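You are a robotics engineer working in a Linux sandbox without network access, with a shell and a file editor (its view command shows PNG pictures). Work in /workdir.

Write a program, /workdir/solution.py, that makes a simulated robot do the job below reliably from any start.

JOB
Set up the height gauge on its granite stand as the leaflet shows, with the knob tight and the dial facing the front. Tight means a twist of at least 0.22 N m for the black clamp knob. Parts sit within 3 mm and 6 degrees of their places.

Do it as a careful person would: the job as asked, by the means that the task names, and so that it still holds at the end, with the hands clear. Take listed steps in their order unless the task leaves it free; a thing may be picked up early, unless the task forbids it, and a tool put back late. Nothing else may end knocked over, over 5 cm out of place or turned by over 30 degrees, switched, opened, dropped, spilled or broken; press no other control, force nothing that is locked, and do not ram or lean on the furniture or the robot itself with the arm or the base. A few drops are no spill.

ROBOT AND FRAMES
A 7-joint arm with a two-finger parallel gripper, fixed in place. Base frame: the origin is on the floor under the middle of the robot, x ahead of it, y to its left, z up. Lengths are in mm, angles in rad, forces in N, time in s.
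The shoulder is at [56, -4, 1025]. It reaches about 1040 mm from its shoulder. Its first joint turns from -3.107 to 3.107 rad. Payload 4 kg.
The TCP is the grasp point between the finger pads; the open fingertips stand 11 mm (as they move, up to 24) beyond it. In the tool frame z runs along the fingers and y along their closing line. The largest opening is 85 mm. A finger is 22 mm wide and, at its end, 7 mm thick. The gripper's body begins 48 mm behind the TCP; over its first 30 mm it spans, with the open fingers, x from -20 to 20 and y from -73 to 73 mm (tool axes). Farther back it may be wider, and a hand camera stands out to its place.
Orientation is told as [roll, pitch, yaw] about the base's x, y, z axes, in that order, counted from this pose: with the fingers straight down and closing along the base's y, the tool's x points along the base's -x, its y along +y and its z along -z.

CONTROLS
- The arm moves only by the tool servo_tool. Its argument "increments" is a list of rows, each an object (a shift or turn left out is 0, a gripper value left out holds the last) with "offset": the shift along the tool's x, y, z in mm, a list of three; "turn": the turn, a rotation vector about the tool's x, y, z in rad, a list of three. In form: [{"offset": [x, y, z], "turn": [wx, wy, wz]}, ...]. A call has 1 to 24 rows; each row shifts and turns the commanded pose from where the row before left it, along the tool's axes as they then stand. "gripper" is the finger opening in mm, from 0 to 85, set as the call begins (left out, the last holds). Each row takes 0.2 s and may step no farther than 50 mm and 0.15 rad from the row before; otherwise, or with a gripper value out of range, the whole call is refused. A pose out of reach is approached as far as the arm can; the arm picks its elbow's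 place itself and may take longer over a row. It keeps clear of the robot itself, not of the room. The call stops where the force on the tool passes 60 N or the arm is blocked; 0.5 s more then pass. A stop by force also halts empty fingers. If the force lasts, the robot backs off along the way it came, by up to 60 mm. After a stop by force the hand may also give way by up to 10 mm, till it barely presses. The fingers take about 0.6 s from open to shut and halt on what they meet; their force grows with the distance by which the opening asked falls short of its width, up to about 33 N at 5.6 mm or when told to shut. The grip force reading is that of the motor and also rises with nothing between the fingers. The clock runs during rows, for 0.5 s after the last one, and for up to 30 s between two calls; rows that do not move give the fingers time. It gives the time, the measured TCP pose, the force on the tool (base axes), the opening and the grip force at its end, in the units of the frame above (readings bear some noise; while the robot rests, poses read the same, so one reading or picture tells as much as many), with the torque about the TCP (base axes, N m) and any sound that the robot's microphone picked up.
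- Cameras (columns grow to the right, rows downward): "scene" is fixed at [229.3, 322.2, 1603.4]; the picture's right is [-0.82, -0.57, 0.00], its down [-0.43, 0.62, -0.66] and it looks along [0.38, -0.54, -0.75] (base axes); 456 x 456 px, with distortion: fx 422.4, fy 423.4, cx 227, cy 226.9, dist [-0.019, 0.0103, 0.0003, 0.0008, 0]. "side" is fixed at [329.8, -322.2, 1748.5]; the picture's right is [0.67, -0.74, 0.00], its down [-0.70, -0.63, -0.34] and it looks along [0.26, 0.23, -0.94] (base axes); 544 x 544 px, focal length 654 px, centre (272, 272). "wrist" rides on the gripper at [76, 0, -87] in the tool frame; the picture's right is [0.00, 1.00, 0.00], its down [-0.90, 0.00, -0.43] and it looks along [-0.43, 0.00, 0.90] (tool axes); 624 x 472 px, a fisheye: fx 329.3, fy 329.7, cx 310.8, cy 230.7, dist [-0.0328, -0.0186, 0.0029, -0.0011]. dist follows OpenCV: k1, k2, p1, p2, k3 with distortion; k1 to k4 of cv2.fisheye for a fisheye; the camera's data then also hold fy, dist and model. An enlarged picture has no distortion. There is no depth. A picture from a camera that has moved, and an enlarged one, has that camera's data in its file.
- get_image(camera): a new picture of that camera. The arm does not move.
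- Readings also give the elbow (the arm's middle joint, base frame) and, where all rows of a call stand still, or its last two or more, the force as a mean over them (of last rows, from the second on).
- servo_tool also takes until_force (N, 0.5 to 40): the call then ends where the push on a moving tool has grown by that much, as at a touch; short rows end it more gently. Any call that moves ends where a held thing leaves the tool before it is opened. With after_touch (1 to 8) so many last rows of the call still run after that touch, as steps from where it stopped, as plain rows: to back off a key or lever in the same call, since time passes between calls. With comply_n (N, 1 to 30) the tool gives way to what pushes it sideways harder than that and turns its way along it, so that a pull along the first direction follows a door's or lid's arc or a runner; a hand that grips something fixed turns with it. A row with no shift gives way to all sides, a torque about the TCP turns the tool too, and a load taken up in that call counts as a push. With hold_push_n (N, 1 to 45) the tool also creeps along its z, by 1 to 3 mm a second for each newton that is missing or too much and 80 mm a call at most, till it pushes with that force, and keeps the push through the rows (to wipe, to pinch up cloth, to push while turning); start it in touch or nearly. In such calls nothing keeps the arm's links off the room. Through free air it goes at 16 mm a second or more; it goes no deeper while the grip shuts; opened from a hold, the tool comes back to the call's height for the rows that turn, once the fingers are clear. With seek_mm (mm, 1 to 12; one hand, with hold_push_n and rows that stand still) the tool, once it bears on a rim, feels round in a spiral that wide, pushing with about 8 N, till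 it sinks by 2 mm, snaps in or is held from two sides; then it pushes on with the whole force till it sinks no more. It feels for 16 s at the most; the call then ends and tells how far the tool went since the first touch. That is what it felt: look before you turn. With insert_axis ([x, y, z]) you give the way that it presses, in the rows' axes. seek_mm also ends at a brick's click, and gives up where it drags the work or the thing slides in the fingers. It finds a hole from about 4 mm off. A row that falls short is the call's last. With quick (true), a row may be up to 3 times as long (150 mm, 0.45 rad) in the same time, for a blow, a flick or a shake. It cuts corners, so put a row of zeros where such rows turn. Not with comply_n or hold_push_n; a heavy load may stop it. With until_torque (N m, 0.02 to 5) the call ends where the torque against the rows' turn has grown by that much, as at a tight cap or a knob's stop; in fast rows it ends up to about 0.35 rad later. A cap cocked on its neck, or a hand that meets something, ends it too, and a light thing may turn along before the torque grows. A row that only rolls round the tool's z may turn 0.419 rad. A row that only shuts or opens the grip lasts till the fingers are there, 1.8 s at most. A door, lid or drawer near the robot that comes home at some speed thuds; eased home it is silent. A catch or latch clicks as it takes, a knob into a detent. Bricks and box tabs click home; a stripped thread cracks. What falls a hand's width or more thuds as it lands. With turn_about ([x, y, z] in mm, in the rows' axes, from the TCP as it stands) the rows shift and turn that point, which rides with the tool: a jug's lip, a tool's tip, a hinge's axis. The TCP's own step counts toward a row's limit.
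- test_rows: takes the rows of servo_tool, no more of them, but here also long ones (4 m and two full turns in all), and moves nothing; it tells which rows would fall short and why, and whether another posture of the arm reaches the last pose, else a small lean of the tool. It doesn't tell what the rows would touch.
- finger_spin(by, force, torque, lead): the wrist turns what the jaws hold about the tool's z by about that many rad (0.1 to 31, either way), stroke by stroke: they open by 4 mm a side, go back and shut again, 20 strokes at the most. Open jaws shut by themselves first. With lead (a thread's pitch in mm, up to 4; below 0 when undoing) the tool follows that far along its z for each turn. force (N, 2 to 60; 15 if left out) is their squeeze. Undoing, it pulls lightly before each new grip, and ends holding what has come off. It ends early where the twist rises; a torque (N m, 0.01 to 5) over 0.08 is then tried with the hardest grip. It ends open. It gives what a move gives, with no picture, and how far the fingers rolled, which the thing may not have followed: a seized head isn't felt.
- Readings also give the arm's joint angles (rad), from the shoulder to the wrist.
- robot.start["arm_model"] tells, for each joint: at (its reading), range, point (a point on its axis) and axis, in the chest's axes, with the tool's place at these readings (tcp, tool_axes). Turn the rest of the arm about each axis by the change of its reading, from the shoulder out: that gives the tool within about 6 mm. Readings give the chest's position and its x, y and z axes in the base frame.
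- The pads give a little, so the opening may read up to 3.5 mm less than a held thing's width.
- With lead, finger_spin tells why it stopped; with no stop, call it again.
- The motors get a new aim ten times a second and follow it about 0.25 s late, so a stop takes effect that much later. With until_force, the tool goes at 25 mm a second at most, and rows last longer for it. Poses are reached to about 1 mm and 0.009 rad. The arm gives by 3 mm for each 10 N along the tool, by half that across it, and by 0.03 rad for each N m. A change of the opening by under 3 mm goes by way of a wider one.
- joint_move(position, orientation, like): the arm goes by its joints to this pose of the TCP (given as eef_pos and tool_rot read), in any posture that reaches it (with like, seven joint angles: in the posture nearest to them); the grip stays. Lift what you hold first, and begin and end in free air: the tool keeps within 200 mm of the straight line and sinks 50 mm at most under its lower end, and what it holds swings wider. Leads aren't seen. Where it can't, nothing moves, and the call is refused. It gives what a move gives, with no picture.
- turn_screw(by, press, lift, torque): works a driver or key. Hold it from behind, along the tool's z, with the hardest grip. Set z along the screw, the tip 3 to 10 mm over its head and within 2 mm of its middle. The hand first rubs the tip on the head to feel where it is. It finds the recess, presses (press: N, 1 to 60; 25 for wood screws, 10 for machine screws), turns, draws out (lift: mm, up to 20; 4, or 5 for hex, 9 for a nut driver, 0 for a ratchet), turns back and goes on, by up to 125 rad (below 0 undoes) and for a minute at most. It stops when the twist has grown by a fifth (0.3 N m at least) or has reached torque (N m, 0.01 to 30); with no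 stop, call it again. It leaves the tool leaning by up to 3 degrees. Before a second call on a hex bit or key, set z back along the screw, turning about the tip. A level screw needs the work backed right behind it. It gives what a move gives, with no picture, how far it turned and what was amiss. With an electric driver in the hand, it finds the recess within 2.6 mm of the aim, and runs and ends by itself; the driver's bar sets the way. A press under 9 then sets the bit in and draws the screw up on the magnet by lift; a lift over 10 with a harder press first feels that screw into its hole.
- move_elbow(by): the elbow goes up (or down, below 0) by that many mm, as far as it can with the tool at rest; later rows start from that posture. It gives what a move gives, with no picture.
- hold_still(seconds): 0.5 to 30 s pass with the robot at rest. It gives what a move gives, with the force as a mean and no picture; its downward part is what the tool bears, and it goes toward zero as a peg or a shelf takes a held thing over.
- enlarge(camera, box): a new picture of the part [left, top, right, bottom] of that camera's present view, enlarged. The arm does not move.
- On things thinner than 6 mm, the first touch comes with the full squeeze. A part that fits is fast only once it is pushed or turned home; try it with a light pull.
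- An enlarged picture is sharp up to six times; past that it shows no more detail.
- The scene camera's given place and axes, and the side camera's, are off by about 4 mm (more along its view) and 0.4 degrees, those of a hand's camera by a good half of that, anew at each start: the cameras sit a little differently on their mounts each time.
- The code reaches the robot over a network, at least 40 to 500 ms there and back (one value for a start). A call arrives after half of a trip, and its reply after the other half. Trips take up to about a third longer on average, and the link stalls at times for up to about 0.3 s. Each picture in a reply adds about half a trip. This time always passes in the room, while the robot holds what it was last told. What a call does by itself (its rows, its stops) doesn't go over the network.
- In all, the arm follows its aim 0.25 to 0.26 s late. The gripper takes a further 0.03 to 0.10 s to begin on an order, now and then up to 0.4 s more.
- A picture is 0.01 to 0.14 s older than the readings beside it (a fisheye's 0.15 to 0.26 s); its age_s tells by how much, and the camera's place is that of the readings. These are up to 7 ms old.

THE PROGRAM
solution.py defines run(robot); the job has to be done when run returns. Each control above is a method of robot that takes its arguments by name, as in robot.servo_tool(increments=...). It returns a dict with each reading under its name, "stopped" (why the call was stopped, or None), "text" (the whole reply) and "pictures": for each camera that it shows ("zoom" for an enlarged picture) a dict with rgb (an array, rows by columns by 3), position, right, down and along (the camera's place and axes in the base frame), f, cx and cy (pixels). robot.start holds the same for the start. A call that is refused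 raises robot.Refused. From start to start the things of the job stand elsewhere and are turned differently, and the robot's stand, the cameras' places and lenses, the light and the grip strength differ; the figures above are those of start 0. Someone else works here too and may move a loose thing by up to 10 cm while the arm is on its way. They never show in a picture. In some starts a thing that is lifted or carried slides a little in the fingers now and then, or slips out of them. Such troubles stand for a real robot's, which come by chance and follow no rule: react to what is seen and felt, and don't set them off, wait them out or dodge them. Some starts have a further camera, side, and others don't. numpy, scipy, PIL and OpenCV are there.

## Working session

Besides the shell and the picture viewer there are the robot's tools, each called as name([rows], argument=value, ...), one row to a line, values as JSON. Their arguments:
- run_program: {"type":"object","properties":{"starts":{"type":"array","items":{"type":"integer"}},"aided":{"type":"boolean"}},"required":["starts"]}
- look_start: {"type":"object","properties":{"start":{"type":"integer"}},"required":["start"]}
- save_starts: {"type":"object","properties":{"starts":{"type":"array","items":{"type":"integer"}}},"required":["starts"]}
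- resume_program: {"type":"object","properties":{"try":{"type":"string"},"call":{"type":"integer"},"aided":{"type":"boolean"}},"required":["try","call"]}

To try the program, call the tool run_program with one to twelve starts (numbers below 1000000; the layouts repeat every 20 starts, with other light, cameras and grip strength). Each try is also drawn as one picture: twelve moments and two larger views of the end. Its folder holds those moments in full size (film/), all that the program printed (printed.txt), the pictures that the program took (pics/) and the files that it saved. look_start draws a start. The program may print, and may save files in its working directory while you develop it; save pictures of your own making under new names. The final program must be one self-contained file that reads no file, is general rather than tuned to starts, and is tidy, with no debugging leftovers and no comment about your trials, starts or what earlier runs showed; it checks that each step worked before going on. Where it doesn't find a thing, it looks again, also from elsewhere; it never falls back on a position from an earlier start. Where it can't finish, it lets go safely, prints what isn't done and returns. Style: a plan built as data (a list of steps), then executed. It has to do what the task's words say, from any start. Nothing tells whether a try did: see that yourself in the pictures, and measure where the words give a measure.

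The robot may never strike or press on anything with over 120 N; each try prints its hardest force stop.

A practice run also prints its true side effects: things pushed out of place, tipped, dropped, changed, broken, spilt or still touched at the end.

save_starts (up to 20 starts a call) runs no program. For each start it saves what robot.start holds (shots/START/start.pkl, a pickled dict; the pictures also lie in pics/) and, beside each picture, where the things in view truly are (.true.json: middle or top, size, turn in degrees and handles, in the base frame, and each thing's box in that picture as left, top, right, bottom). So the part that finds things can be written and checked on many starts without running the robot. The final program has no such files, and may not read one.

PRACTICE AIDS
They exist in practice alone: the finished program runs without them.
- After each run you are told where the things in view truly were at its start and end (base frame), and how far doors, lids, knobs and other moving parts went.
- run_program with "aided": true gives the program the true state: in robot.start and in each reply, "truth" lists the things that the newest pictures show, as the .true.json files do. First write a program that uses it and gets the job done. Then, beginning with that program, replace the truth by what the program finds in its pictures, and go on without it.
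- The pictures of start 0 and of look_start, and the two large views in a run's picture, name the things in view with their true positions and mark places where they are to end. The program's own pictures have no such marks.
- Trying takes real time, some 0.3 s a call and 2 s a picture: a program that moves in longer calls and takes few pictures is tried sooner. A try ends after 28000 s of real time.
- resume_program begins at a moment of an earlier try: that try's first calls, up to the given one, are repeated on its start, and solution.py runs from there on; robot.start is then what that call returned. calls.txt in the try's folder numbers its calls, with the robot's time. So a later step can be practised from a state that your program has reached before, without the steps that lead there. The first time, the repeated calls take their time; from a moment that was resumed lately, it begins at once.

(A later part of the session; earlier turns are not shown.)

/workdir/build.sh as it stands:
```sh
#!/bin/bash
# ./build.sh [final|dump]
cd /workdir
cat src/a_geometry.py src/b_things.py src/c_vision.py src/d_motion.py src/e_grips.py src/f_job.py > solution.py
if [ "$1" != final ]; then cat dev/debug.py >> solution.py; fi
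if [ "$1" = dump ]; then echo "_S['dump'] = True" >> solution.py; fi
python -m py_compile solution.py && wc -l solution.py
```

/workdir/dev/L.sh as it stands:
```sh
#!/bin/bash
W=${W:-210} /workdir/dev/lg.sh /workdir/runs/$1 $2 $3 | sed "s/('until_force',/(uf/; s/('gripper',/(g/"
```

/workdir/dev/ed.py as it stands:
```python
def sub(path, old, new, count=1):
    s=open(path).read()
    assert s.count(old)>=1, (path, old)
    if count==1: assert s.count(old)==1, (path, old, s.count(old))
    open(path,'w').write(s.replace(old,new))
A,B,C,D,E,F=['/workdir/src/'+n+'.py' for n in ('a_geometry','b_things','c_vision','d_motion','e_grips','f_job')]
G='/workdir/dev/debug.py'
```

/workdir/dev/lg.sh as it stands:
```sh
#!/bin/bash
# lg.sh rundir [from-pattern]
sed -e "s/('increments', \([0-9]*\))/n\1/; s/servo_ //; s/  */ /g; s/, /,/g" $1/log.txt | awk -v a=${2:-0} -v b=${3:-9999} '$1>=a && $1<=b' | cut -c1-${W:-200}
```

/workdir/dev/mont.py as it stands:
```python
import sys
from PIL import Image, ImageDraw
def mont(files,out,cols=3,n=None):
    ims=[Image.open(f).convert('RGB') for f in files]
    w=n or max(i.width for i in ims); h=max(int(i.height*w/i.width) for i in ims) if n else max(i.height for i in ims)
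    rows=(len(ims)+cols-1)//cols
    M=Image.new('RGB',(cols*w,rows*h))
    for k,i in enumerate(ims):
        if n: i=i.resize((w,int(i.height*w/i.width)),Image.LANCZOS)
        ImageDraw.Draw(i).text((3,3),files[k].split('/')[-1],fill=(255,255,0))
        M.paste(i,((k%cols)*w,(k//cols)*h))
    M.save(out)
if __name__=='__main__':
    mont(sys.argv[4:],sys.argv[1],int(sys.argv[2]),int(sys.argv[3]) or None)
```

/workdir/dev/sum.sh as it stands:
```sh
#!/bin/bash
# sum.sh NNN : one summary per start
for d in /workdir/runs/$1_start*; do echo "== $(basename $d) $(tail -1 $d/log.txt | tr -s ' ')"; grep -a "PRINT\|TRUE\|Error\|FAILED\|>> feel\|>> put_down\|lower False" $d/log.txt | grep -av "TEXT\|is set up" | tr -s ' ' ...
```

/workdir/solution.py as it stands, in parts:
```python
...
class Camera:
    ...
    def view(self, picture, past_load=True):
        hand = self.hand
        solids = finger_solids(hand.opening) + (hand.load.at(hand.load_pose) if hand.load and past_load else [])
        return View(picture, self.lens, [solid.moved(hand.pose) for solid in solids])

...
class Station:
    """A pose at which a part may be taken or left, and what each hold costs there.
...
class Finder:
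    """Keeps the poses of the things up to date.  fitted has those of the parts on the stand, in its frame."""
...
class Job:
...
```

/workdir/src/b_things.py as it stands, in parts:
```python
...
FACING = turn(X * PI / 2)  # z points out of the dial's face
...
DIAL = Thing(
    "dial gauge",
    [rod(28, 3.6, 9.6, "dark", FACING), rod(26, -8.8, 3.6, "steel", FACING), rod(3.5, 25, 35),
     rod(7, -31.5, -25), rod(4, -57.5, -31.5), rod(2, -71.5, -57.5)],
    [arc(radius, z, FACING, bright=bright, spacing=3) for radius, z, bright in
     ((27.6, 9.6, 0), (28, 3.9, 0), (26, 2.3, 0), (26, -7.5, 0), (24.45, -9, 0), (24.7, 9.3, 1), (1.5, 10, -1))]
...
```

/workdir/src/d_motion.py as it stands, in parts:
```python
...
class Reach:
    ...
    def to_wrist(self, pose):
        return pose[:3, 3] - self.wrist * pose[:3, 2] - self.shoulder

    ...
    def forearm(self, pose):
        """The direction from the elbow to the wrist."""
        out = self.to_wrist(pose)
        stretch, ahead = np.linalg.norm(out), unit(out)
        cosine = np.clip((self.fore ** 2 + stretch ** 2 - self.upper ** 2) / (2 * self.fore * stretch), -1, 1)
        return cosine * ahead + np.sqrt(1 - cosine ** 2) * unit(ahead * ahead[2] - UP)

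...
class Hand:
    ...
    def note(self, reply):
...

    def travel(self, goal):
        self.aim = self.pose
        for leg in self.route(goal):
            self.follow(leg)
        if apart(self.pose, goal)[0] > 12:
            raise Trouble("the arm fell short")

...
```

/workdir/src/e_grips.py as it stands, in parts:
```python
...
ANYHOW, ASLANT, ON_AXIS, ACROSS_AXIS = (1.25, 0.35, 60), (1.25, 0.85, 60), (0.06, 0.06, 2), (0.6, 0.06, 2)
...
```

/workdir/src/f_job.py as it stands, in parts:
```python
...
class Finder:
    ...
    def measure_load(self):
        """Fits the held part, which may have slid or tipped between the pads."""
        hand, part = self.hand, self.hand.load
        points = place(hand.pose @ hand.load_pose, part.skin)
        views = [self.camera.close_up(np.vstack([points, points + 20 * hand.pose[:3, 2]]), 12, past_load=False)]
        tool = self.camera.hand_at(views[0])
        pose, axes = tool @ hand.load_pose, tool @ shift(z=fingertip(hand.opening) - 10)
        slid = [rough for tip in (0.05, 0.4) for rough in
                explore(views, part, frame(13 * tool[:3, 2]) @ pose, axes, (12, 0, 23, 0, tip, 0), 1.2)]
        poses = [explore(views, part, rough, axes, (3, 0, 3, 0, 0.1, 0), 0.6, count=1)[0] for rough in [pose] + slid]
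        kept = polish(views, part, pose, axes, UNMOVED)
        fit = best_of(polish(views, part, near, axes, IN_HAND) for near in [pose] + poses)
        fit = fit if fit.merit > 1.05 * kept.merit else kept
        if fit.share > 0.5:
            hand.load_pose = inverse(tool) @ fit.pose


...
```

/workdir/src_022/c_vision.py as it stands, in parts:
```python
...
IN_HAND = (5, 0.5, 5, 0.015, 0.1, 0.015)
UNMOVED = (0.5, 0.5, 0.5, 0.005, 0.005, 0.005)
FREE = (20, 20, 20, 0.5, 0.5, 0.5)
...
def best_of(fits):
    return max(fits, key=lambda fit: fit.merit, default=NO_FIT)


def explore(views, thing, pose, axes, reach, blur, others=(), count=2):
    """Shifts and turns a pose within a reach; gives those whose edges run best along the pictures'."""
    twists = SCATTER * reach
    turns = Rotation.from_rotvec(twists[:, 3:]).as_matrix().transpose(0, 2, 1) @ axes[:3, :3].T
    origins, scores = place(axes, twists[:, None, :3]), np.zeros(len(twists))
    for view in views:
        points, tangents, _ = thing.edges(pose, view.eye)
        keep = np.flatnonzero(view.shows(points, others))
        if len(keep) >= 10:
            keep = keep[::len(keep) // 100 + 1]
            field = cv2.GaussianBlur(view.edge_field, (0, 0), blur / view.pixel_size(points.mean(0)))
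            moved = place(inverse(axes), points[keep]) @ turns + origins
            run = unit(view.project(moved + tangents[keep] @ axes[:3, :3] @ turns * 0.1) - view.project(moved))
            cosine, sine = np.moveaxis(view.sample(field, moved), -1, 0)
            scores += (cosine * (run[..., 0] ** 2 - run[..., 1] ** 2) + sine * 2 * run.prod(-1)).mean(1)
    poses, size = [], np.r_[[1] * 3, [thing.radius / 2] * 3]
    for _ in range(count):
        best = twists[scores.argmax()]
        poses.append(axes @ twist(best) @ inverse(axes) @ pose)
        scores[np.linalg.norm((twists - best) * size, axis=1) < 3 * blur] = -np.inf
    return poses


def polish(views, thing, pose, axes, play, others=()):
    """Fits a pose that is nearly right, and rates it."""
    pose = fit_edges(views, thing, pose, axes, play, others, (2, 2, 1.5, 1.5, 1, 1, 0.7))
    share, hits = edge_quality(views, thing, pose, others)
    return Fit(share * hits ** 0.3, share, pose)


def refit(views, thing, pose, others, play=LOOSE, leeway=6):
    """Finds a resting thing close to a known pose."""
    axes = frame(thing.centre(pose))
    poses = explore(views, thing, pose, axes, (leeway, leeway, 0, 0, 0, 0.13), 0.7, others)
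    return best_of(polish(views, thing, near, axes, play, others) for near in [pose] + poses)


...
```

View /workdir/pics/a.png

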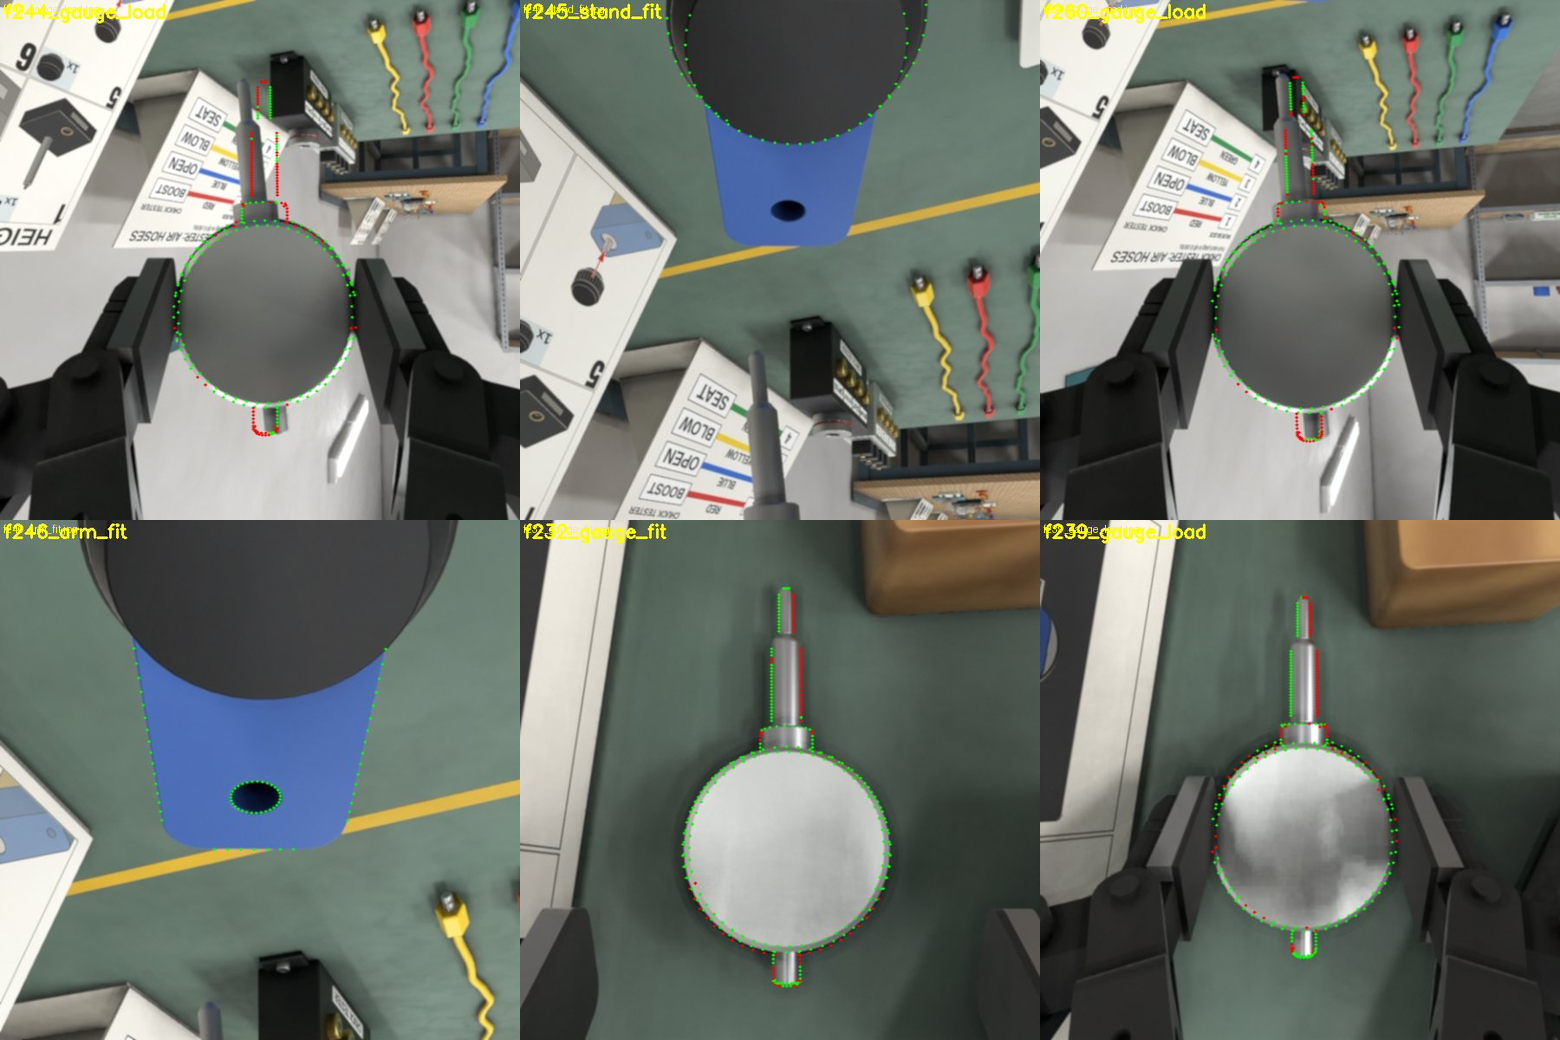

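```bash
cd /workdir && python - <<'E'
exec(open('dev/ed.py').read())
sub(C,'''def explore(views''','''def unless_beaten(kept, fits):
    """Keeps a fit unless another is clearly better."""
    best = best_of(fits)
    return best if best.merit > 1.05 * kept.merit else kept


def explore(views''')
sub(C,'''    return best_of(polish(views, thing, near, axes, play, others) for near in [pose] + poses)
''','''    kept, *fits = (polish(views, thing, near, axes, play, others) for near in [pose] + poses)
    return unless_beaten(kept, fits)
''')
sub(F,'''        kept = polish(views, part, pose, axes, UNMOVED)
        fit = best_of(polish(views, part, near, axes, IN_HAND) for near in [pose] + poses)
        fit = fit if fit.merit > 1.05 * kept.merit else kept
''','''        fit = unless_beaten(polish(views, part, pose, axes, UNMOVED),
                            (polish(views, part, near, axes, IN_HAND) for near in [pose] + poses))
        if part is DIAL and hand.load_width > 50:  # its round case can roll between the pads
            rolled = explore(views, part, fit.pose, fit.pose @ FACING, (0.3, 0.3, 0.3, 0, 0, 0.4), 0.6)
            fit = unless_beaten(fit, (polish(views, part, near, axes, ROLLING) for near in rolled))
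''')
sub(C,'''UNMOVED =''','''ROLLING = (5, 0.5, 5, 0.05, 0.1, 0.05)
UNMOVED =''')
sub(D,'''    def travel(self, goal):
        self.aim = self.pose
''','''    def lift_elbow(self):
        """Brings an elbow that has sagged sideways back to the top."""
        reach = self.reach
        top = reach.shoulder + reach.to_wrist(self.pose) - reach.fore * reach.forearm(self.pose)
        sag = top[2] - self.reply["elbow"][2]
        if sag > 30:
            self.note(self.robot.move_elbow(by=float(sag)))

    def travel(self, goal):
        self.lift_elbow()
        self.aim = self.pose
''')
E
cat dev/t17.py
```

```text
exec(open('/workdir/dev/lib.py').read())
import types
NN={'black knob':'black clamp knob','blue arm':'blue gauge arm','brass sleeve':'brass height sleeve'}
rng=np.random.default_rng(0); ims=[]
for f in sys.argv[1:]:
    d=load(f); v=d['view']; hp=d['handpose']; th=d['thing']; T=d['T'][NN.get(th.name,th.name)]
    w=abs(inverse(hp)@d['pose'])[1,1]
    opening={DIAL:18.4 if w>.9 else 54,ANVIL:42,SLEEVE:32,ARM:34,KNOB:34}[th]; out=[]
    for k in range(3):
        lp=inverse(hp)@d['pose']
        if k: lp=shift(rng.normal()*1,0,rng.normal()*1-(15 if k==2 else 0))@turn(Y*rng.normal()*.02,UP*10)@lp
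        hand=types.SimpleNamespace(load=th,load_pose=lp,pose=hp,opening=opening)
        cam=types.SimpleNamespace(close_up=lambda *a,**k:v,hand_at=lambda v:hp)
        Finder.measure_load(types.SimpleNamespace(hand=hand,camera=cam)); p=hp@hand.load_pose
        out.append('%.2f %s t%.1f'%(edge_quality([v],th,p)[0],np.round(th.centre(p)-T['centre'],1),np.degrees(np.arccos(p[2,2]))))
        if k==0: ims.append(draw(v,th,p))
    print(f[-22:-9],*out,'| t',T['tilt'])
show(ims,5,380)
```

```bash
cd /workdir && sed -i 's/opening=opening)$/opening=opening,load_width=opening)/' dev/t17.py && python dev/t17.py runs/023_start92/f2{39,44,49,60,71,79,91}*load.pkl runs/023_start92/f3*load.pkl | cut -c1-150; ./build.sh dump
```

```text
92/f239_gauge 0.68 [-0.5  0.2 -0.5] t90.2 0.67 [-0.5  0.1 -0.1] t90.9 0.69 [-0.5  0.2 -0.8] t89.6 | t 90
92/f244_gauge 0.90 [-0.2  1.4  0.5] t6.0 0.90 [-0.2  1.4  0.5] t6.0 0.91 [-0.2  1.4  0.5] t6.0 | t 6
92/f249_gauge 0.92 [-0.1  1.2  0.6] t5.5 0.92 [-0.1  1.2  0.6] t5.5 0.92 [-0.2  1.2  0.6] t5.5 | t 6
92/f260_gauge 0.91 [0.1 0.6 0.5] t3.9 0.92 [0.1 0.6 0.5] t4.0 0.92 [0.1 0.6 0.5] t3.9 | t 4
92/f271_gauge 0.90 [0.1 0.2 0.6] t3.7 0.89 [0.1 0.2 0.6] t3.7 0.90 [0.1 0.2 0.6] t3.7 | t 4
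92/f279_gauge 0.89 [-0.4  0.5 -0.3] t3.8 0.90 [-0.4  0.5 -0.3] t3.8 0.90 [-0.4  0.5 -0.3] t3.8 | t 4
92/f291_gauge 0.71 [-0.5  0.2  0.2] t90.5 0.72 [-0.5  0.2  0.2] t90.5 0.71 [-0.4  0.2  0.3] t90.5 | t 91
92/f311_gauge 0.79 [-0.2  0.9 -0.5] t89.9 0.79 [-0.3  1.  -0.6] t89.8 0.80 [-0.   0.7 -0.5] t90.0 | t 90
92/f316_gauge 0.86 [-0.7  0.1  0.9] t3.8 0.86 [-0.7  0.3  1. ] t3.8 0.87 [-0.4  0.1  0.4] t4.1 | t 4
92/f321_gauge 0.87 [0.3 0.7 1. ] t0.4 0.88 [0.4 0.9 0.4] t0.5 0.88 [0.4 0.7 0.6] t0.6 | t 1
1950 solution.py
```

View /workdir/pics/a.png

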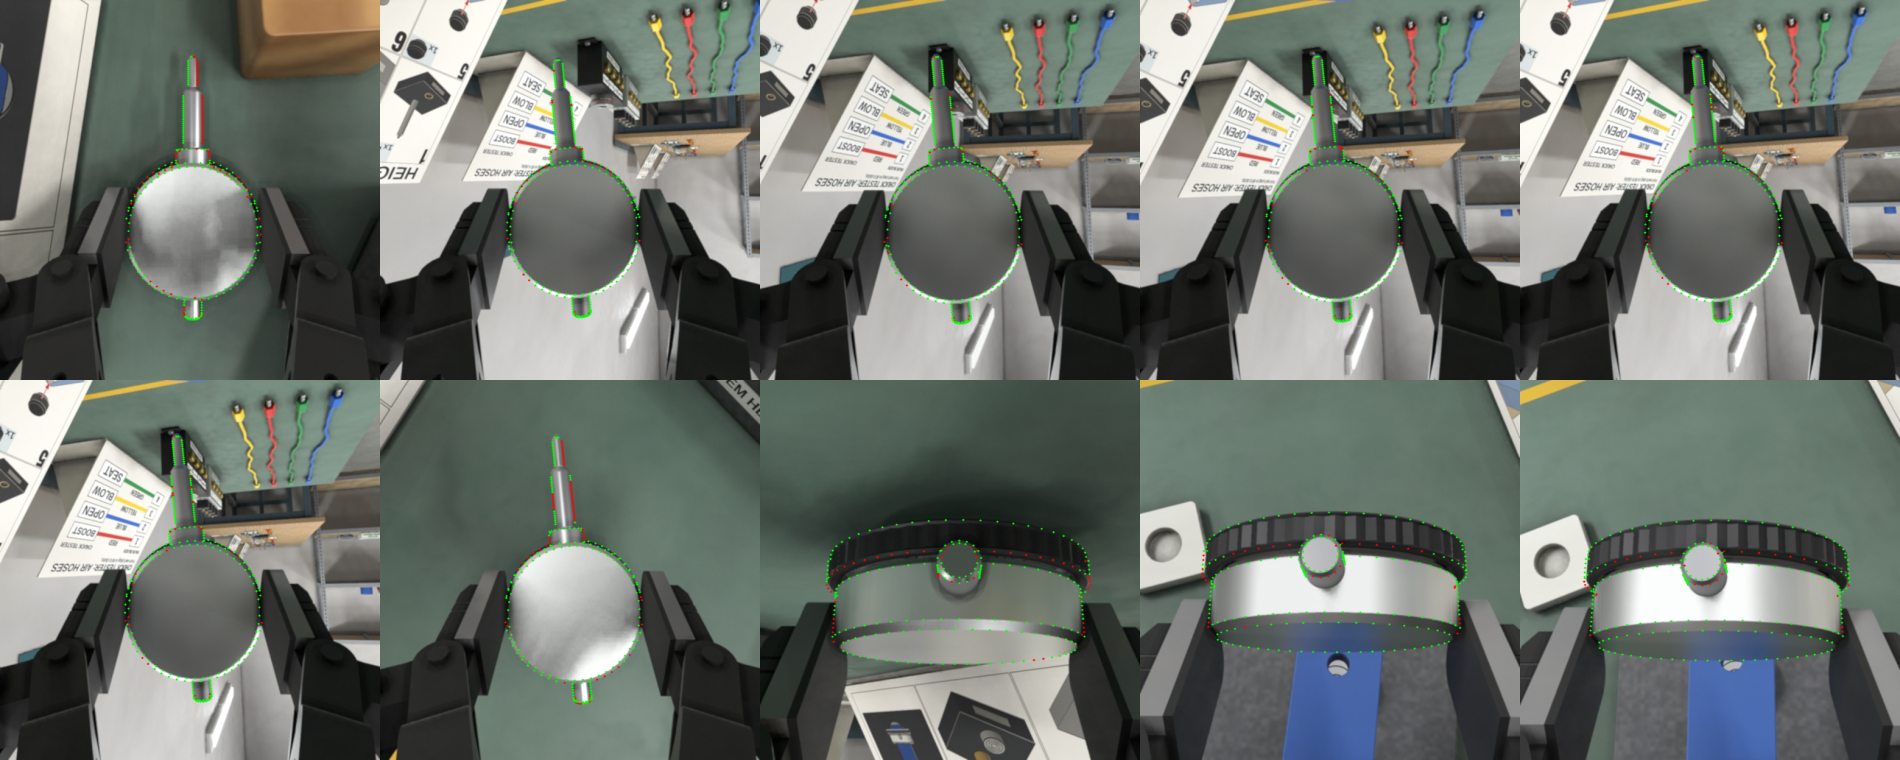

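```bash
cd /workdir && cat >> dev/debug.py <<'E'
_grips = Station.grips
def _lgrips(self, hold):
    c, g = _grips(self, hold)
    if _S.get('lean') and self.limits == ACROSS_AXIS: k = g[:, 2, 2] > -np.cos(_S['lean']); return c[k], g[k]
    return c, g
Station.grips = _lgrips
_kl = Job.knob_limits
Job.knob_limits = lambda self: ACROSS_AXIS if _S.get('lean') else _kl(self)
_ov = Finder.overview
def _dov(self, lookout):
    o = _ov(self, lookout); b = self.bench; S = lambda ss: [(s.pose, s.half, s.is_round) for s in ss]
    if _S['n'] > 45: _pickle.dump(dict(picture=o.view.picture, mount=o.view.lens.mount, mat=o.view.lens.mat, hand=S(o.view.hand), poses={t.name: p for t, p in b.poses.items()}, last={t.name: p for t, p in b.last_seen.items()}, height=b.height, T=dict(_S['T'])), open('f%03d_ov.pkl' % _S['n'], 'wb'))
    return o
Finder.overview = _dov
E
./build.sh dump; echo "_S.update(lean=0.2)" >> solution.py; cd runs/022_start82; python ../../dev/mont.py /workdir/pics/a.png 2 800 f{106,166,229,289,307,360,181,324}_anvil_exa.jpg; grep -a "recognise round anvil 2" log.txt | cut -c1-150 | head -30
```

```text
1964 solution.py
 42   84.4 recognise round anvil 2 share 0.89 merit 6.05 [386.2   27.34 751.87] yaw -7.4 tilt 0.1 | true [387.0, 28.0, 752.0] -117.0 0 cpu 2.4
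 83  177.6 recognise round anvil 2 share 0.48 merit 1.63 [ 614.43 -158.02  811.78] yaw -80.3 tilt 34.9 | true [401.0, -3.0, 756.0] -122.0 47 cpu 7.4
 89  197.8 recognise round anvil 2 share 0.50 merit 1.17 [ 490.71 -158.61  731.45] yaw 23.3 tilt 125.4 | true [401.0, -3.0, 756.0] -122.0 47 cpu 4.4
 99  223.8 recognise round anvil 2 share 0.40 merit 1.24 [382.13   0.79 729.2 ] yaw -93.7 tilt 130.0 | true [401.0, -3.0, 756.0] -122.0 47 cpu 8.6
106  247.7 recognise round anvil 2 share 0.60 merit 1.08 [478.82  90.79 755.32] yaw -122.0 tilt 34.4 | true [401.0, -3.0, 756.0] -122.0 47 cpu 6.3
112  290.8 recognise round anvil 2 share 0.25 merit 0.75 [511.9  117.01 787.25] yaw -15.0 tilt 86.0 | true [401.0, -3.0, 756.0] -122.0 47 cpu 7.3
127  335.5 recognise round anvil 2 share 0.45 merit 1.80 [602.55 -51.61 905.25] yaw -31.5 tilt 62.5 | true [401.0, -3.0, 756.0] -122.0 47 cpu 8.9
133  356.6 recognise round anvil 2 share 0.16 merit 0.33 [461.06  89.58 745.8 ] yaw -89.6 tilt 82.0 | true [401.0, -3.0, 756.0] -122.0 47 cpu 4.6
142  379.7 recognise round anvil 2 share 0.44 merit 1.49 [377.74   2.18 708.59] yaw 139.1 tilt 61.8 | true [401.0, -3.0, 756.0] -122.0 47 cpu 8.3
149  404.9 recognise round anvil 2 share 0.38 merit 1.12 [422.31 167.28 730.05] yaw 77.3 tilt 68.0 | true [401.0, -3.0, 756.0] -122.0 47 cpu 9.1
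158  432.1 recognise round anvil 2 share 0.10 merit 0.28 [ 453.17 -147.54  796.88] yaw -160.7 tilt 89.1 | true [401.0, -3.0, 756.0] -122.0 47 cpu 4.1
166  452.9 recognise round anvil 2 share 0.62 merit 2.57 [394.07  -7.21 763.26] yaw -117.0 tilt 133.0 | true [401.0, -3.0, 756.0] -122.0 47 cpu 4.8
181  510.1 recognise round anvil 2 share 0.41 merit 1.72 [402.07  -1.25 750.87] yaw -173.4 tilt 60.7 | true [401.0, -3.0, 756.0] -122.0 47 cpu 4.4
198  553.3 recognise round anvil 2 share 0.22 merit 0.66 [379.5   -6.46 786.35] yaw 63.5 tilt 125.4 | true [401.0, -3.0, 756.0] -122.0 47 cpu 6.6
204  573.6 recognise round anvil 2 share 0.25 merit 0.83 [408.1  151.06 783.75] yaw 130.2 tilt 119.1 | true [401.0, -3.0, 756.0] -122.0 47 cpu 4.6
213  595.6 recognise round anvil 2 share 0.45 merit 1.52 [386.51   1.82 726.19] yaw 143.5 tilt 57.8 | true [401.0, -3.0, 756.0] -122.0 47 cpu 7.9
220  618.7 recognise round anvil 2 share 0.13 merit 0.37 [426.03 143.75 760.7 ] yaw 43.5 tilt 118.8 | true [401.0, -3.0, 756.0] -122.0 47 cpu 3.4
229  640.3 recognise round anvil 2 share 0.66 merit 1.62 [ 489.13 -154.62  723.76] yaw 32.7 tilt 121.6 | true [401.0, -3.0, 756.0] -122.0 47 cpu 7.3
240  699.9 recognise round anvil 2 share 0.06 merit 0.11 [ 432.55 -184.93  788.79] yaw 139.1 tilt 52.5 | true [401.0, -3.0, 756.0] -122.0 47 cpu 3.1
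250  723.9 recognise round anvil 2 share 0.16 merit 0.44 [ 476.23 -166.17  793.13] yaw -146.0 tilt 108.6 | true [401.0, -3.0, 756.0] -122.0 47 cpu 5.8
257  743.2 recognise round anvil 2 share 0.52 merit 1.81 [ 615.42 -157.39  810.81] yaw -95.7 tilt 37.6 | true [401.0, -3.0, 756.0] -122.0 47 cpu 7.4
267  769.4 recognise round anvil 2 share 0.24 merit 0.74 [379.55 -10.16 782.74] yaw 48.4 tilt 133.3 | true [401.0, -3.0, 756.0] -122.0 47 cpu 5.4
274  789.8 recognise round anvil 2 share 0.41 merit 1.37 [381.69  -0.17 725.41] yaw 154.9 tilt 32.9 | true [401.0, -3.0, 756.0] -122.0 47 cpu 6.2
283  814.8 recognise round anvil 2 share 0.45 merit 1.16 [ 502.45 -161.48  746.93] yaw 146.0 tilt 24.2 | true [401.0, -3.0, 756.0] -122.0 47 cpu 6.9
289  834.3 recognise round anvil 2 share 0.78 merit 2.31 [ 596.98 -161.4   757.66] yaw -79.4 tilt 108.7 | true [401.0, -3.0, 756.0] -122.0 47 cpu 5.2
299  892.0 recognise round anvil 2 share 0.76 merit 2.47 [ 613.7  -142.92  743.29] yaw -102.2 tilt 108.6 | true [401.0, -3.0, 756.0] -122.0 47 cpu 5.6
307  939.0 recognise round anvil 2 share 0.64 merit 1.44 [ 616.28 -156.38  772.52] yaw -27.3 tilt 45.2 | true [401.0, -3.0, 756.0] -122.0 47 cpu 4.4
316  992.7 recognise round anvil 2 share 0.69 merit 2.14 [ 618.35 -177.79  784.76] yaw 31.9 tilt 56.8 | true [401.0, -3.0, 756.0] -122.0 47 cpu 5.8
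324 1039.9 recognise round anvil 2 share 0.64 merit 2.20 [ 626.48 -170.65  798.46] yaw -76.8 tilt 14.1 | true [401.0, -3.0, 756.0] -122.0 47 cpu 6.2
331 1080.3 recognise round anvil 2 share 0.42 merit 1.69 [ 663.12 -193.27  761.07] yaw 169.7 tilt 76.5 | true [401.0, -3.0, 756.0] -122.0 47 cpu 6.6
```

View /workdir/pics/a.png

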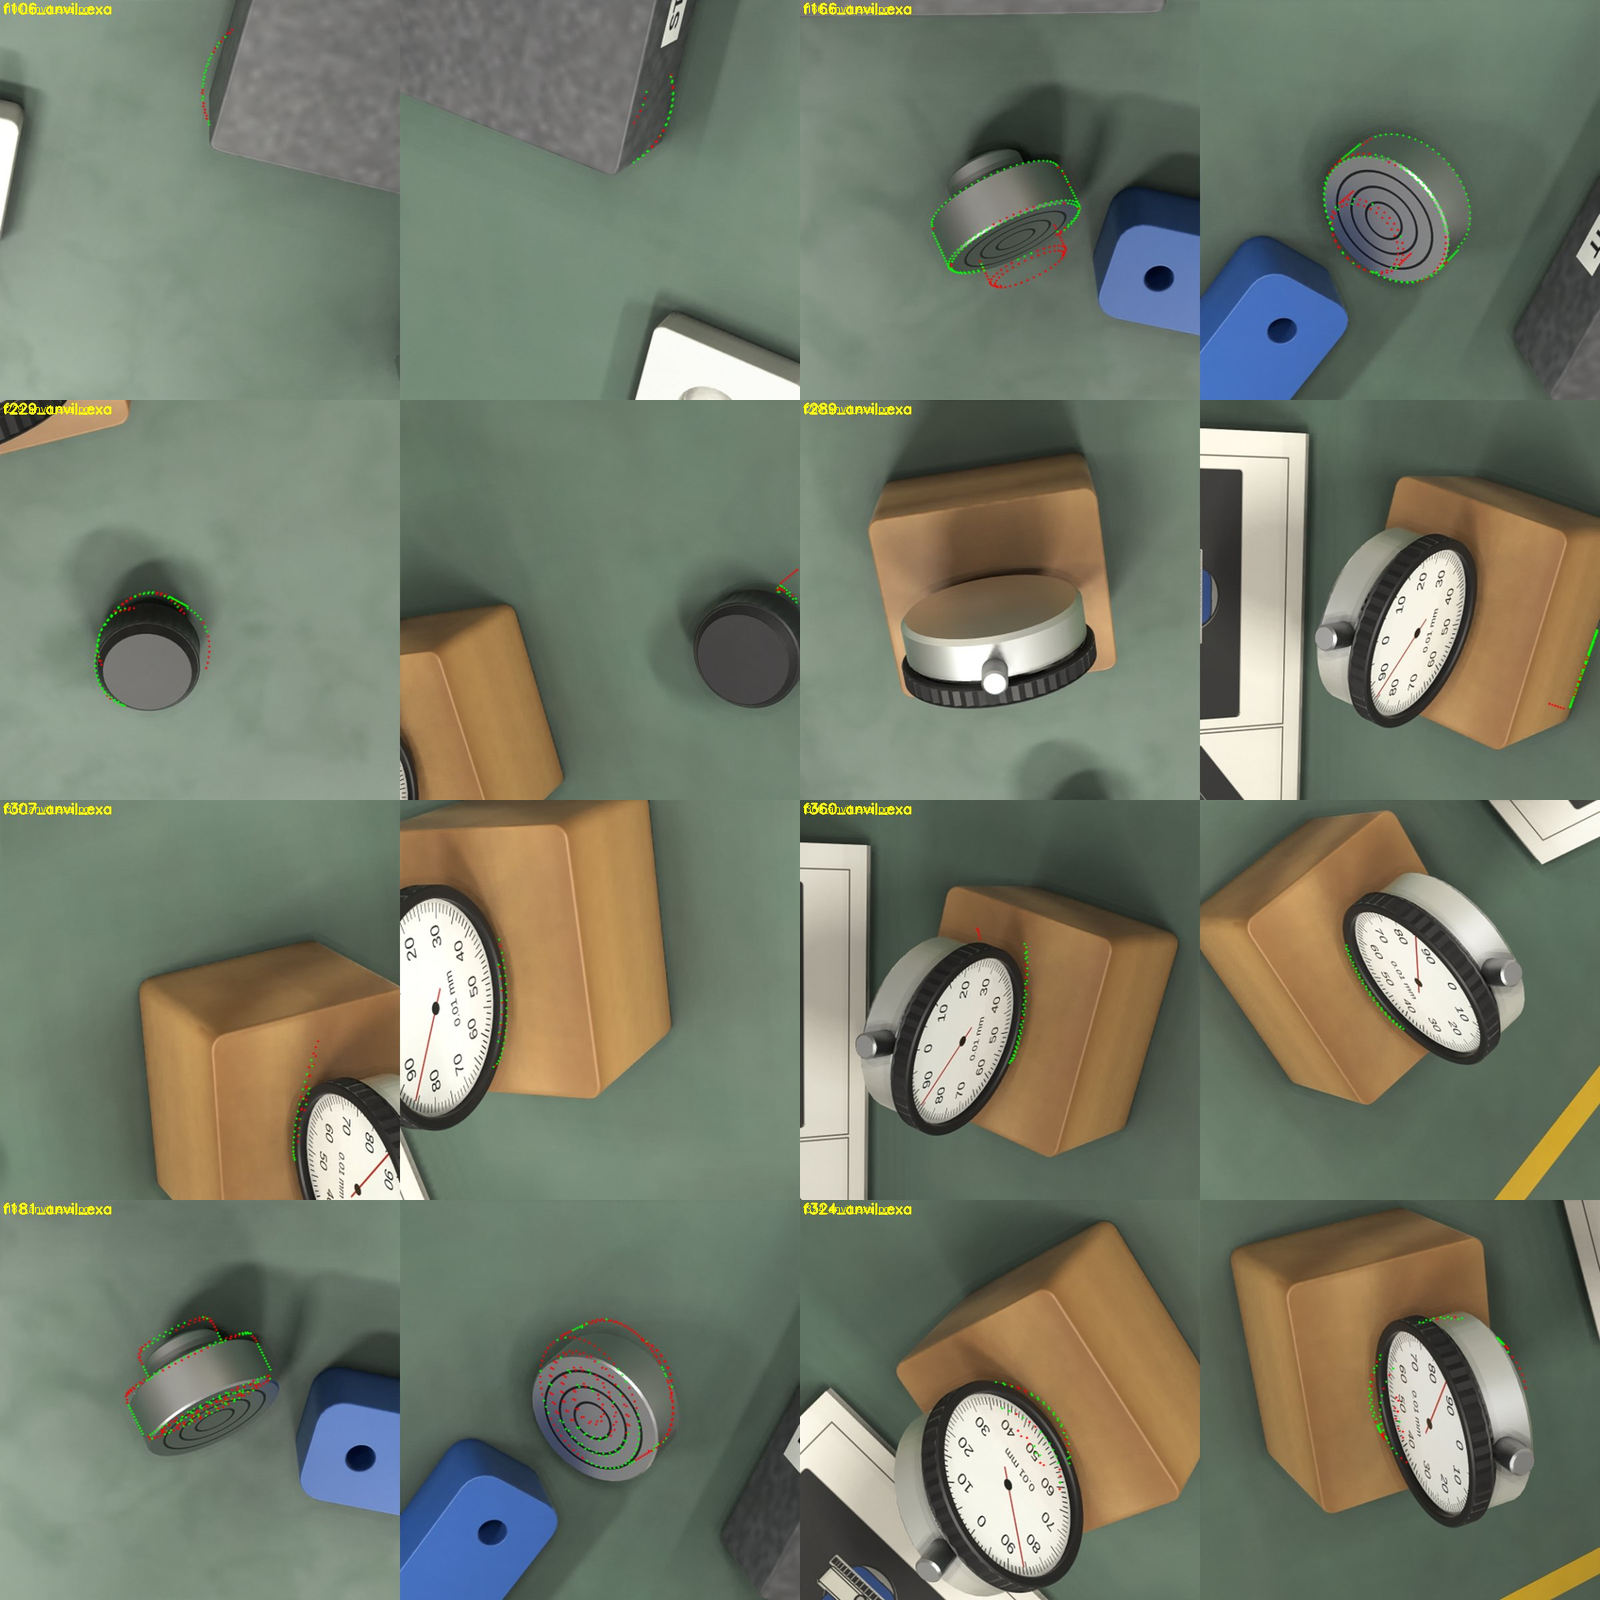

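run_program(starts=[94,93], aided=true)

```text
start 94: the program ran to its end; ended at 902 s after 395 calls; force stops 0; side effects: none; picture: runs/024_start94/film.png
truly, at the start (base frame, mm): granite gauge stand middle [714.0, -3.0, 831.0], turned -108.0 degrees; round anvil middle [522.0, 2.0, 752.0], turned 158.0 degrees; brass height sleeve middle [708.0, 177.0, 794.0], turned -97.0 degrees; blue gauge arm middle [547.0, -140.0, 752.0], turned -49.0 degrees; dial gauge middle [752.0, -170.0, 801.0], turned -92.0 degrees; black clamp knob middle [571.0, -277.0, 751.0], turned 53.0 degrees; anvil holder middle [570.0, 140.0, 747.0], turned -90.0 degrees; gauge holder middle [752.0, -170.0, 764.0], turned -92.0 degrees
truly, at the end (base frame, mm): granite gauge stand middle [714.0, -3.0, 831.0], turned -108.0 degrees; round anvil middle [686.0, 6.0, 780.0], turned -82.0 degrees; brass height sleeve middle [747.0, -14.0, 832.0], turned -118.0 degrees; blue gauge arm middle [718.0, -5.0, 898.0], turned -108.0 degrees; dial gauge middle [686.0, 6.0, 923.0], turned -108.0 degrees; black clamp knob middle [747.0, -14.0, 921.0], turned 48.0 degrees; anvil holder middle [570.0, 140.0, 747.0], turned -90.0 degrees
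The height gauge is set up.

start 93: the program ran to its end; ended at 1167 s after 492 calls; force stops 0; side effects: none; picture: runs/024_start93/film.png
truly, at the start (base frame, mm): granite gauge stand middle [700.0, -95.0, 831.0], turned 90.0 degrees; round anvil middle [750.0, 27.0, 752.0], turned -52.0 degrees; brass height sleeve middle [668.0, 104.0, 794.0], turned 107.0 degrees; blue gauge arm middle [559.0, -224.0, 752.0], turned 81.0 degrees; dial gauge middle [744.0, -244.0, 801.0], turned -115.0 degrees; black clamp knob middle [656.0, -308.0, 751.0], turned 50.0 degrees; anvil holder middle [570.0, 40.0, 747.0], turned -90.0 degrees; blue hose plug middle [525.0, 295.0, 748.0], turned -176.0 degrees; green hose plug middle [575.0, 295.0, 748.0], turned -176.0 degrees; red hose plug middle [625.0, 295.0, 748.0], turned -176.0 degrees; yellow hose plug middle [675.0, 295.0, 748.0], turned -176.0 degrees
truly, at the end (base frame, mm): granite gauge stand middle [700.0, -95.0, 831.0], turned 90.0 degrees; round anvil middle [730.0, -95.0, 780.0], turned 163.0 degrees; brass height sleeve middle [665.0, -95.0, 832.0], turned 76.0 degrees; blue gauge arm middle [696.0, -95.0, 898.0], turned 90.0 degrees; dial gauge middle [730.0, -95.0, 923.0], turned 90.0 degrees; black clamp knob middle [665.0, -95.0, 921.0], turned 32.0 degrees; anvil holder middle [570.0, 40.0, 747.0], turned -90.0 degrees
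the fingers missed the round anvil
The height gauge is set up.
```

```bash
cd /workdir; dev/sum.sh 024; for s in 94 93; do n=$(grep -a "until_torque.*STOP" runs/024_start$s/log.txt | head -1 | awk '{print $1}'); W=190 dev/L.sh 024_start$s $((n-5)) $((n+9)) | grep -av "settled" | cut -c1-185; grep -a "until_torque" runs/024_start$s/log.txt | sed 's/.* F \[//; s/\] T \[/ /; s/\].*//; s/,//g' | awk '{f=sqrt($1*$1+$2*$2); if(f>m)m=f; if($3>z)z=$3; t=t" "$6} END{print NR,"maxF",m,"Fz",z,t}'; done; grep -ac "move_e" runs/024*/log.txt
```

```text
== 024_start93 492 1167.1 cpu 71.083222499
 49 117.0 PRINT put the anvil into the socket: the fingers missed the round anvil
 55 128.2 FIT FAILED round anvil 0.00 n 0 [749.9 26.6 751.31] yaw -84.3 tilt 0.0 | true [805.0, 73.0, 752.0] -52.0 0
492 1167.1 TRUE anvil [0, 0, 0] t0 sleev [0, 0, 0] t0 arm [0, 0, 0] t0 y0 knob [0, 0, 0] t0 gauge [0, 0, -1] t0 y0
== 024_start94 395 902.2 cpu 40.488892364
395 902.2 TRUE anvil [0, 1, 0] t0 sleev [0, 0, 0] t0 arm [1, 0, 0] t0 y0 knob [0, 0, 0] t0 gauge [0, 1, -1] t0 y0
337 782.3 . n3 (g0.0) p [743.5,-16.2,938.1] F [-0.1,0.0,0.8] T [0.02,0.05,0.0] w 33.6 j [-0.2,-0.2,0.0,1.1] 
338 787.7 . n23 ('turn_about',[4.061564299449401,0.11211110318265582,1.1025789889692987]) ('until_torque',0.32) p [743.5,-11.6,938.0] F [-0.7,-0.1,0.1] T [0.01,0.02,-0.02] w 33.1 j [0.1
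339 789.4 . n3 (g46.1) p [743.5,-11.6,938.0] F [0.2,-1.0,0.9] T [0.0,0.03,-0.01] w 46.4 j [0.1,0.2,-0.0,1.1] 
340 792.4 . n11 ('turn_about',[4.250953835219434,0.24646842289934057,1.1404489347722802]) p [743.3,-16.3,937.1] F [-0.2,-0.2,0.6] T [-0.03,0.02,0.0] w 46.4 j [-0.2,-0.2,0.0,1.1] 
341 794.0 . n3 (g0.0) p [743.4,-16.4,938.3] F [0.3,-0.1,0.4] T [0.01,-0.04,-0.01] w 33.7 j [-0.2,-0.2,0.0,1.1] 
342 801.3 . n23 ('turn_about',[4.248456412015116,-0.03748259133908505,1.139143180981364]) ('until_torque',0.32) p [742.7,-12.3,938.1] F [0.1,1.5,0.4] T [-0.2,-0.02,-0.05] w 32.9 j [0.1,
342 801.3 TEXT {} stopped in row 20: the torque grew by the amount asked; the commanded pose is now the meas
343 802.9 . n3 (g46.1) p [742.6,-12.6,937.8] F [-1.0,0.1,-0.6] T [0.01,0.01,0.0] w 45.9 j [0.1,0.1,-0.0,1.1] 
344 805.7 . n10 ('turn_about',[4.612515772722645,-0.20968010115635138,1.2266116503960802]) p [743.8,-16.1,938.0] F [1.1,0.3,-0.8] T [0.03,-0.01,-0.01] w 45.9 j [-0.2,-0.2,0.0,1.1] 
345 807.3 . n3 (g0.0) p [743.6,-16.3,938.3] F [-0.4,0.8,-0.4] T [-0.08,0.01,0.05] w 33.6 j [-0.2,-0.2,0.0,1.1] 
346 808.6 . n23 ('turn_about',[4.03977086973191,-0.04421056190381023,1.0571739167852456]) ('until_torque',0.32) p [742.9,-16.2,938.1] F [-0.4,-0.7,-0.2] T [0.07,0.0,-0.1] w 33.1 j [-0.2
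346 808.6 TEXT {} stopped in row 3: the torque grew by the amount asked; the commanded pose is now the measu
347 810.2 . n3 (g46.1) p [742.9,-16.2,938.2] F [0.7,0.1,-0.2] T [-0.01,0.05,-0.05] w 46.4 j [-0.2,-0.2,0.0,1.1] 
348 812.0 . n5 ('turn_about',[4.580649631803794,0.1386990060922244,1.2048491388641196]) p [742.7,-13.5,937.8] F [0.5,-0.3,0.3] T [0.01,0.01,0.01] w 46.4 j [-0.0,0.0,-0.0,1.0] 
348 812.0 >> release
349 813.6 . n3 (g64.4) p [742.6,-13.8,937.9] F [0.2,-1.1,0.0] T [-0.01,-0.02,0.02] w 64.4 j [-0.0,0.0,-0.0,1.0] 
350 815.4 . n5 p [728.1,-13.5,991.8] F [-0.3,0.1,0.4] T [0.01,0.04,-0.01] w 64.4 j [-0.0,0.0,-0.0,1.2] 
350 815.4 >> find black knob
351 819.9 . n18 p [697.0,0.0,986.4] F [-0.6,0.0,-0.4] T [-0.01,0.02,0.05] w 64.4 j [0.2,0.3,-0.3,0.5] 
36 maxF 3.53553 Fz 1.9  0.02 0.01 -0.01 0.03 0.0 0.02 0.01 -0.01 -0.02 0.04 0.03 0.02 0.04 0.04 -0.02 0.02 0.03 0.01 0.03 -0.01 0.03 0.02 0.01 0.02 0.03 0.01 -0.04 0.01 0.0 0.02 0.0 -0.01 0.01 -0.02 -0.05 -0.1
393 947.7 . n3 (g0.0) p [661.6,-96.0,937.7] F [0.1,0.0,-0.1] T [0.02,0.0,-0.03] w 34.1 j [-0.3,-0.1,-0.0,0.9] 
394 953.2 . n23 ('turn_about',[3.8469691170124634,0.3088402387248266,1.0544530859874612]) ('until_torque',0.32) p [662.7,-92.2,937.4] F [0.6,0.8,-0.4] T [-0.05,0.03,0.01] w 34.1 j [0.1,
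395 955.0 . n3 (g45.9) p [662.7,-92.3,937.4] F [-0.3,0.0,0.1] T [-0.03,0.01,-0.03] w 45.7 j [0.1,0.3,-0.0,1.0] 
396 958.1 . n11 ('turn_about',[3.8652177665334193,-0.049205202351458865,1.0568971428090208]) p [662.1,-96.7,937.7] F [-1.0,0.1,-0.2] T [-0.03,0.0,0.01] w 45.9 j [-0.3,-0.2,-0.0,0.9] 
397 959.8 . n3 (g0.0) p [660.9,-96.0,937.8] F [-2.2,1.6,-0.5] T [-0.04,-0.04,-0.04] w 33.9 j [-0.3,-0.1,-0.0,0.9] 
398 965.4 . n23 ('turn_about',[4.493560130022502,0.529738501801944,1.2242909921699265]) ('until_torque',0.32) p [661.2,-93.3,937.7] F [0.6,0.6,-0.3] T [-0.11,0.12,-0.09] w 33.9 j [-0.0,
398 965.4 TEXT {} stopped in row 16: the torque grew by the amount asked; the commanded pose is now the meas
399 967.1 . n3 (g45.9) p [661.2,-93.4,937.7] F [0.1,1.2,0.0] T [-0.01,0.03,-0.01] w 46.1 j [-0.0,0.2,-0.0,0.9] 
400 969.7 . n7 ('turn_about',[4.491768361400432,-0.08872884987658836,1.2182383612727108]) p [661.3,-96.4,937.7] F [0.0,-0.2,-0.2] T [0.03,-0.04,-0.04] w 45.7 j [-0.3,-0.1,-0.0,0.9] 
401 971.4 . n3 (g0.0) p [661.1,-96.0,937.7] F [-0.2,0.0,0.2] T [-0.07,0.1,0.04] w 33.1 j [-0.3,-0.1,-0.0,0.9] 
402 972.7 . n23 ('turn_about',[4.307553495598199,0.48396059821789095,1.1738930904632525]) ('until_torque',0.32) p [661.7,-95.7,937.6] F [0.8,0.9,0.0] T [-0.13,0.09,-0.15] w 33.0 j [-0.3
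402 972.7 TEXT {} stopped in row 2: the torque grew by the amount asked; the commanded pose is now the measu
403 974.4 . n3 (g45.9) p [661.4,-95.9,937.5] F [-0.1,0.0,-0.4] T [0.0,0.03,-0.02] w 45.9 j [-0.3,-0.1,-0.0,0.9] 
404 976.5 . n6 ('turn_about',[4.011340941711978,0.40764250768410193,1.0931580640001357]) p [661.0,-94.0,937.6] F [-0.3,-1.1,-0.1] T [0.02,0.01,0.0] w 45.9 j [-0.1,0.1,-0.0,0.9] 
404 976.5 >> release
405 978.3 . n3 (g63.9) p [661.1,-93.9,937.6] F [-0.3,-0.3,-0.3] T [-0.04,-0.01,-0.03] w 63.9 j [-0.1,0.1,-0.0,0.9] 
406 980.2 . n5 p [646.7,-90.3,990.4] F [0.1,-0.1,0.1] T [-0.04,-0.03,0.03] w 63.9 j [-0.1,0.1,-0.0,1.0] 
406 980.2 >> find black knob
407 985.0 . n19 p [613.6,-100.4,986.6] F [-0.8,0.8,-0.5] T [0.02,0.01,0.01] w 63.9 j [-0.4,-0.3,0.2,0.4] 
36 maxF 5.16236 Fz 2.8  0.0 0.02 -0.01 0.07 0.02 0.03 0.02 0.0 0.01 0.04 0.01 0.04 0.03 -0.02 -0.01 0.02 0.02 0.02 0.04 0.02 0.02 0.01 0.01 0.0 0.01 -0.03 0.03 0.02 0.01 0.0 0.0 0.04 0.03 0.01 -0.09 -0.15
runs/024_start93/log.txt:0
runs/024_start94/log.txt:0
```

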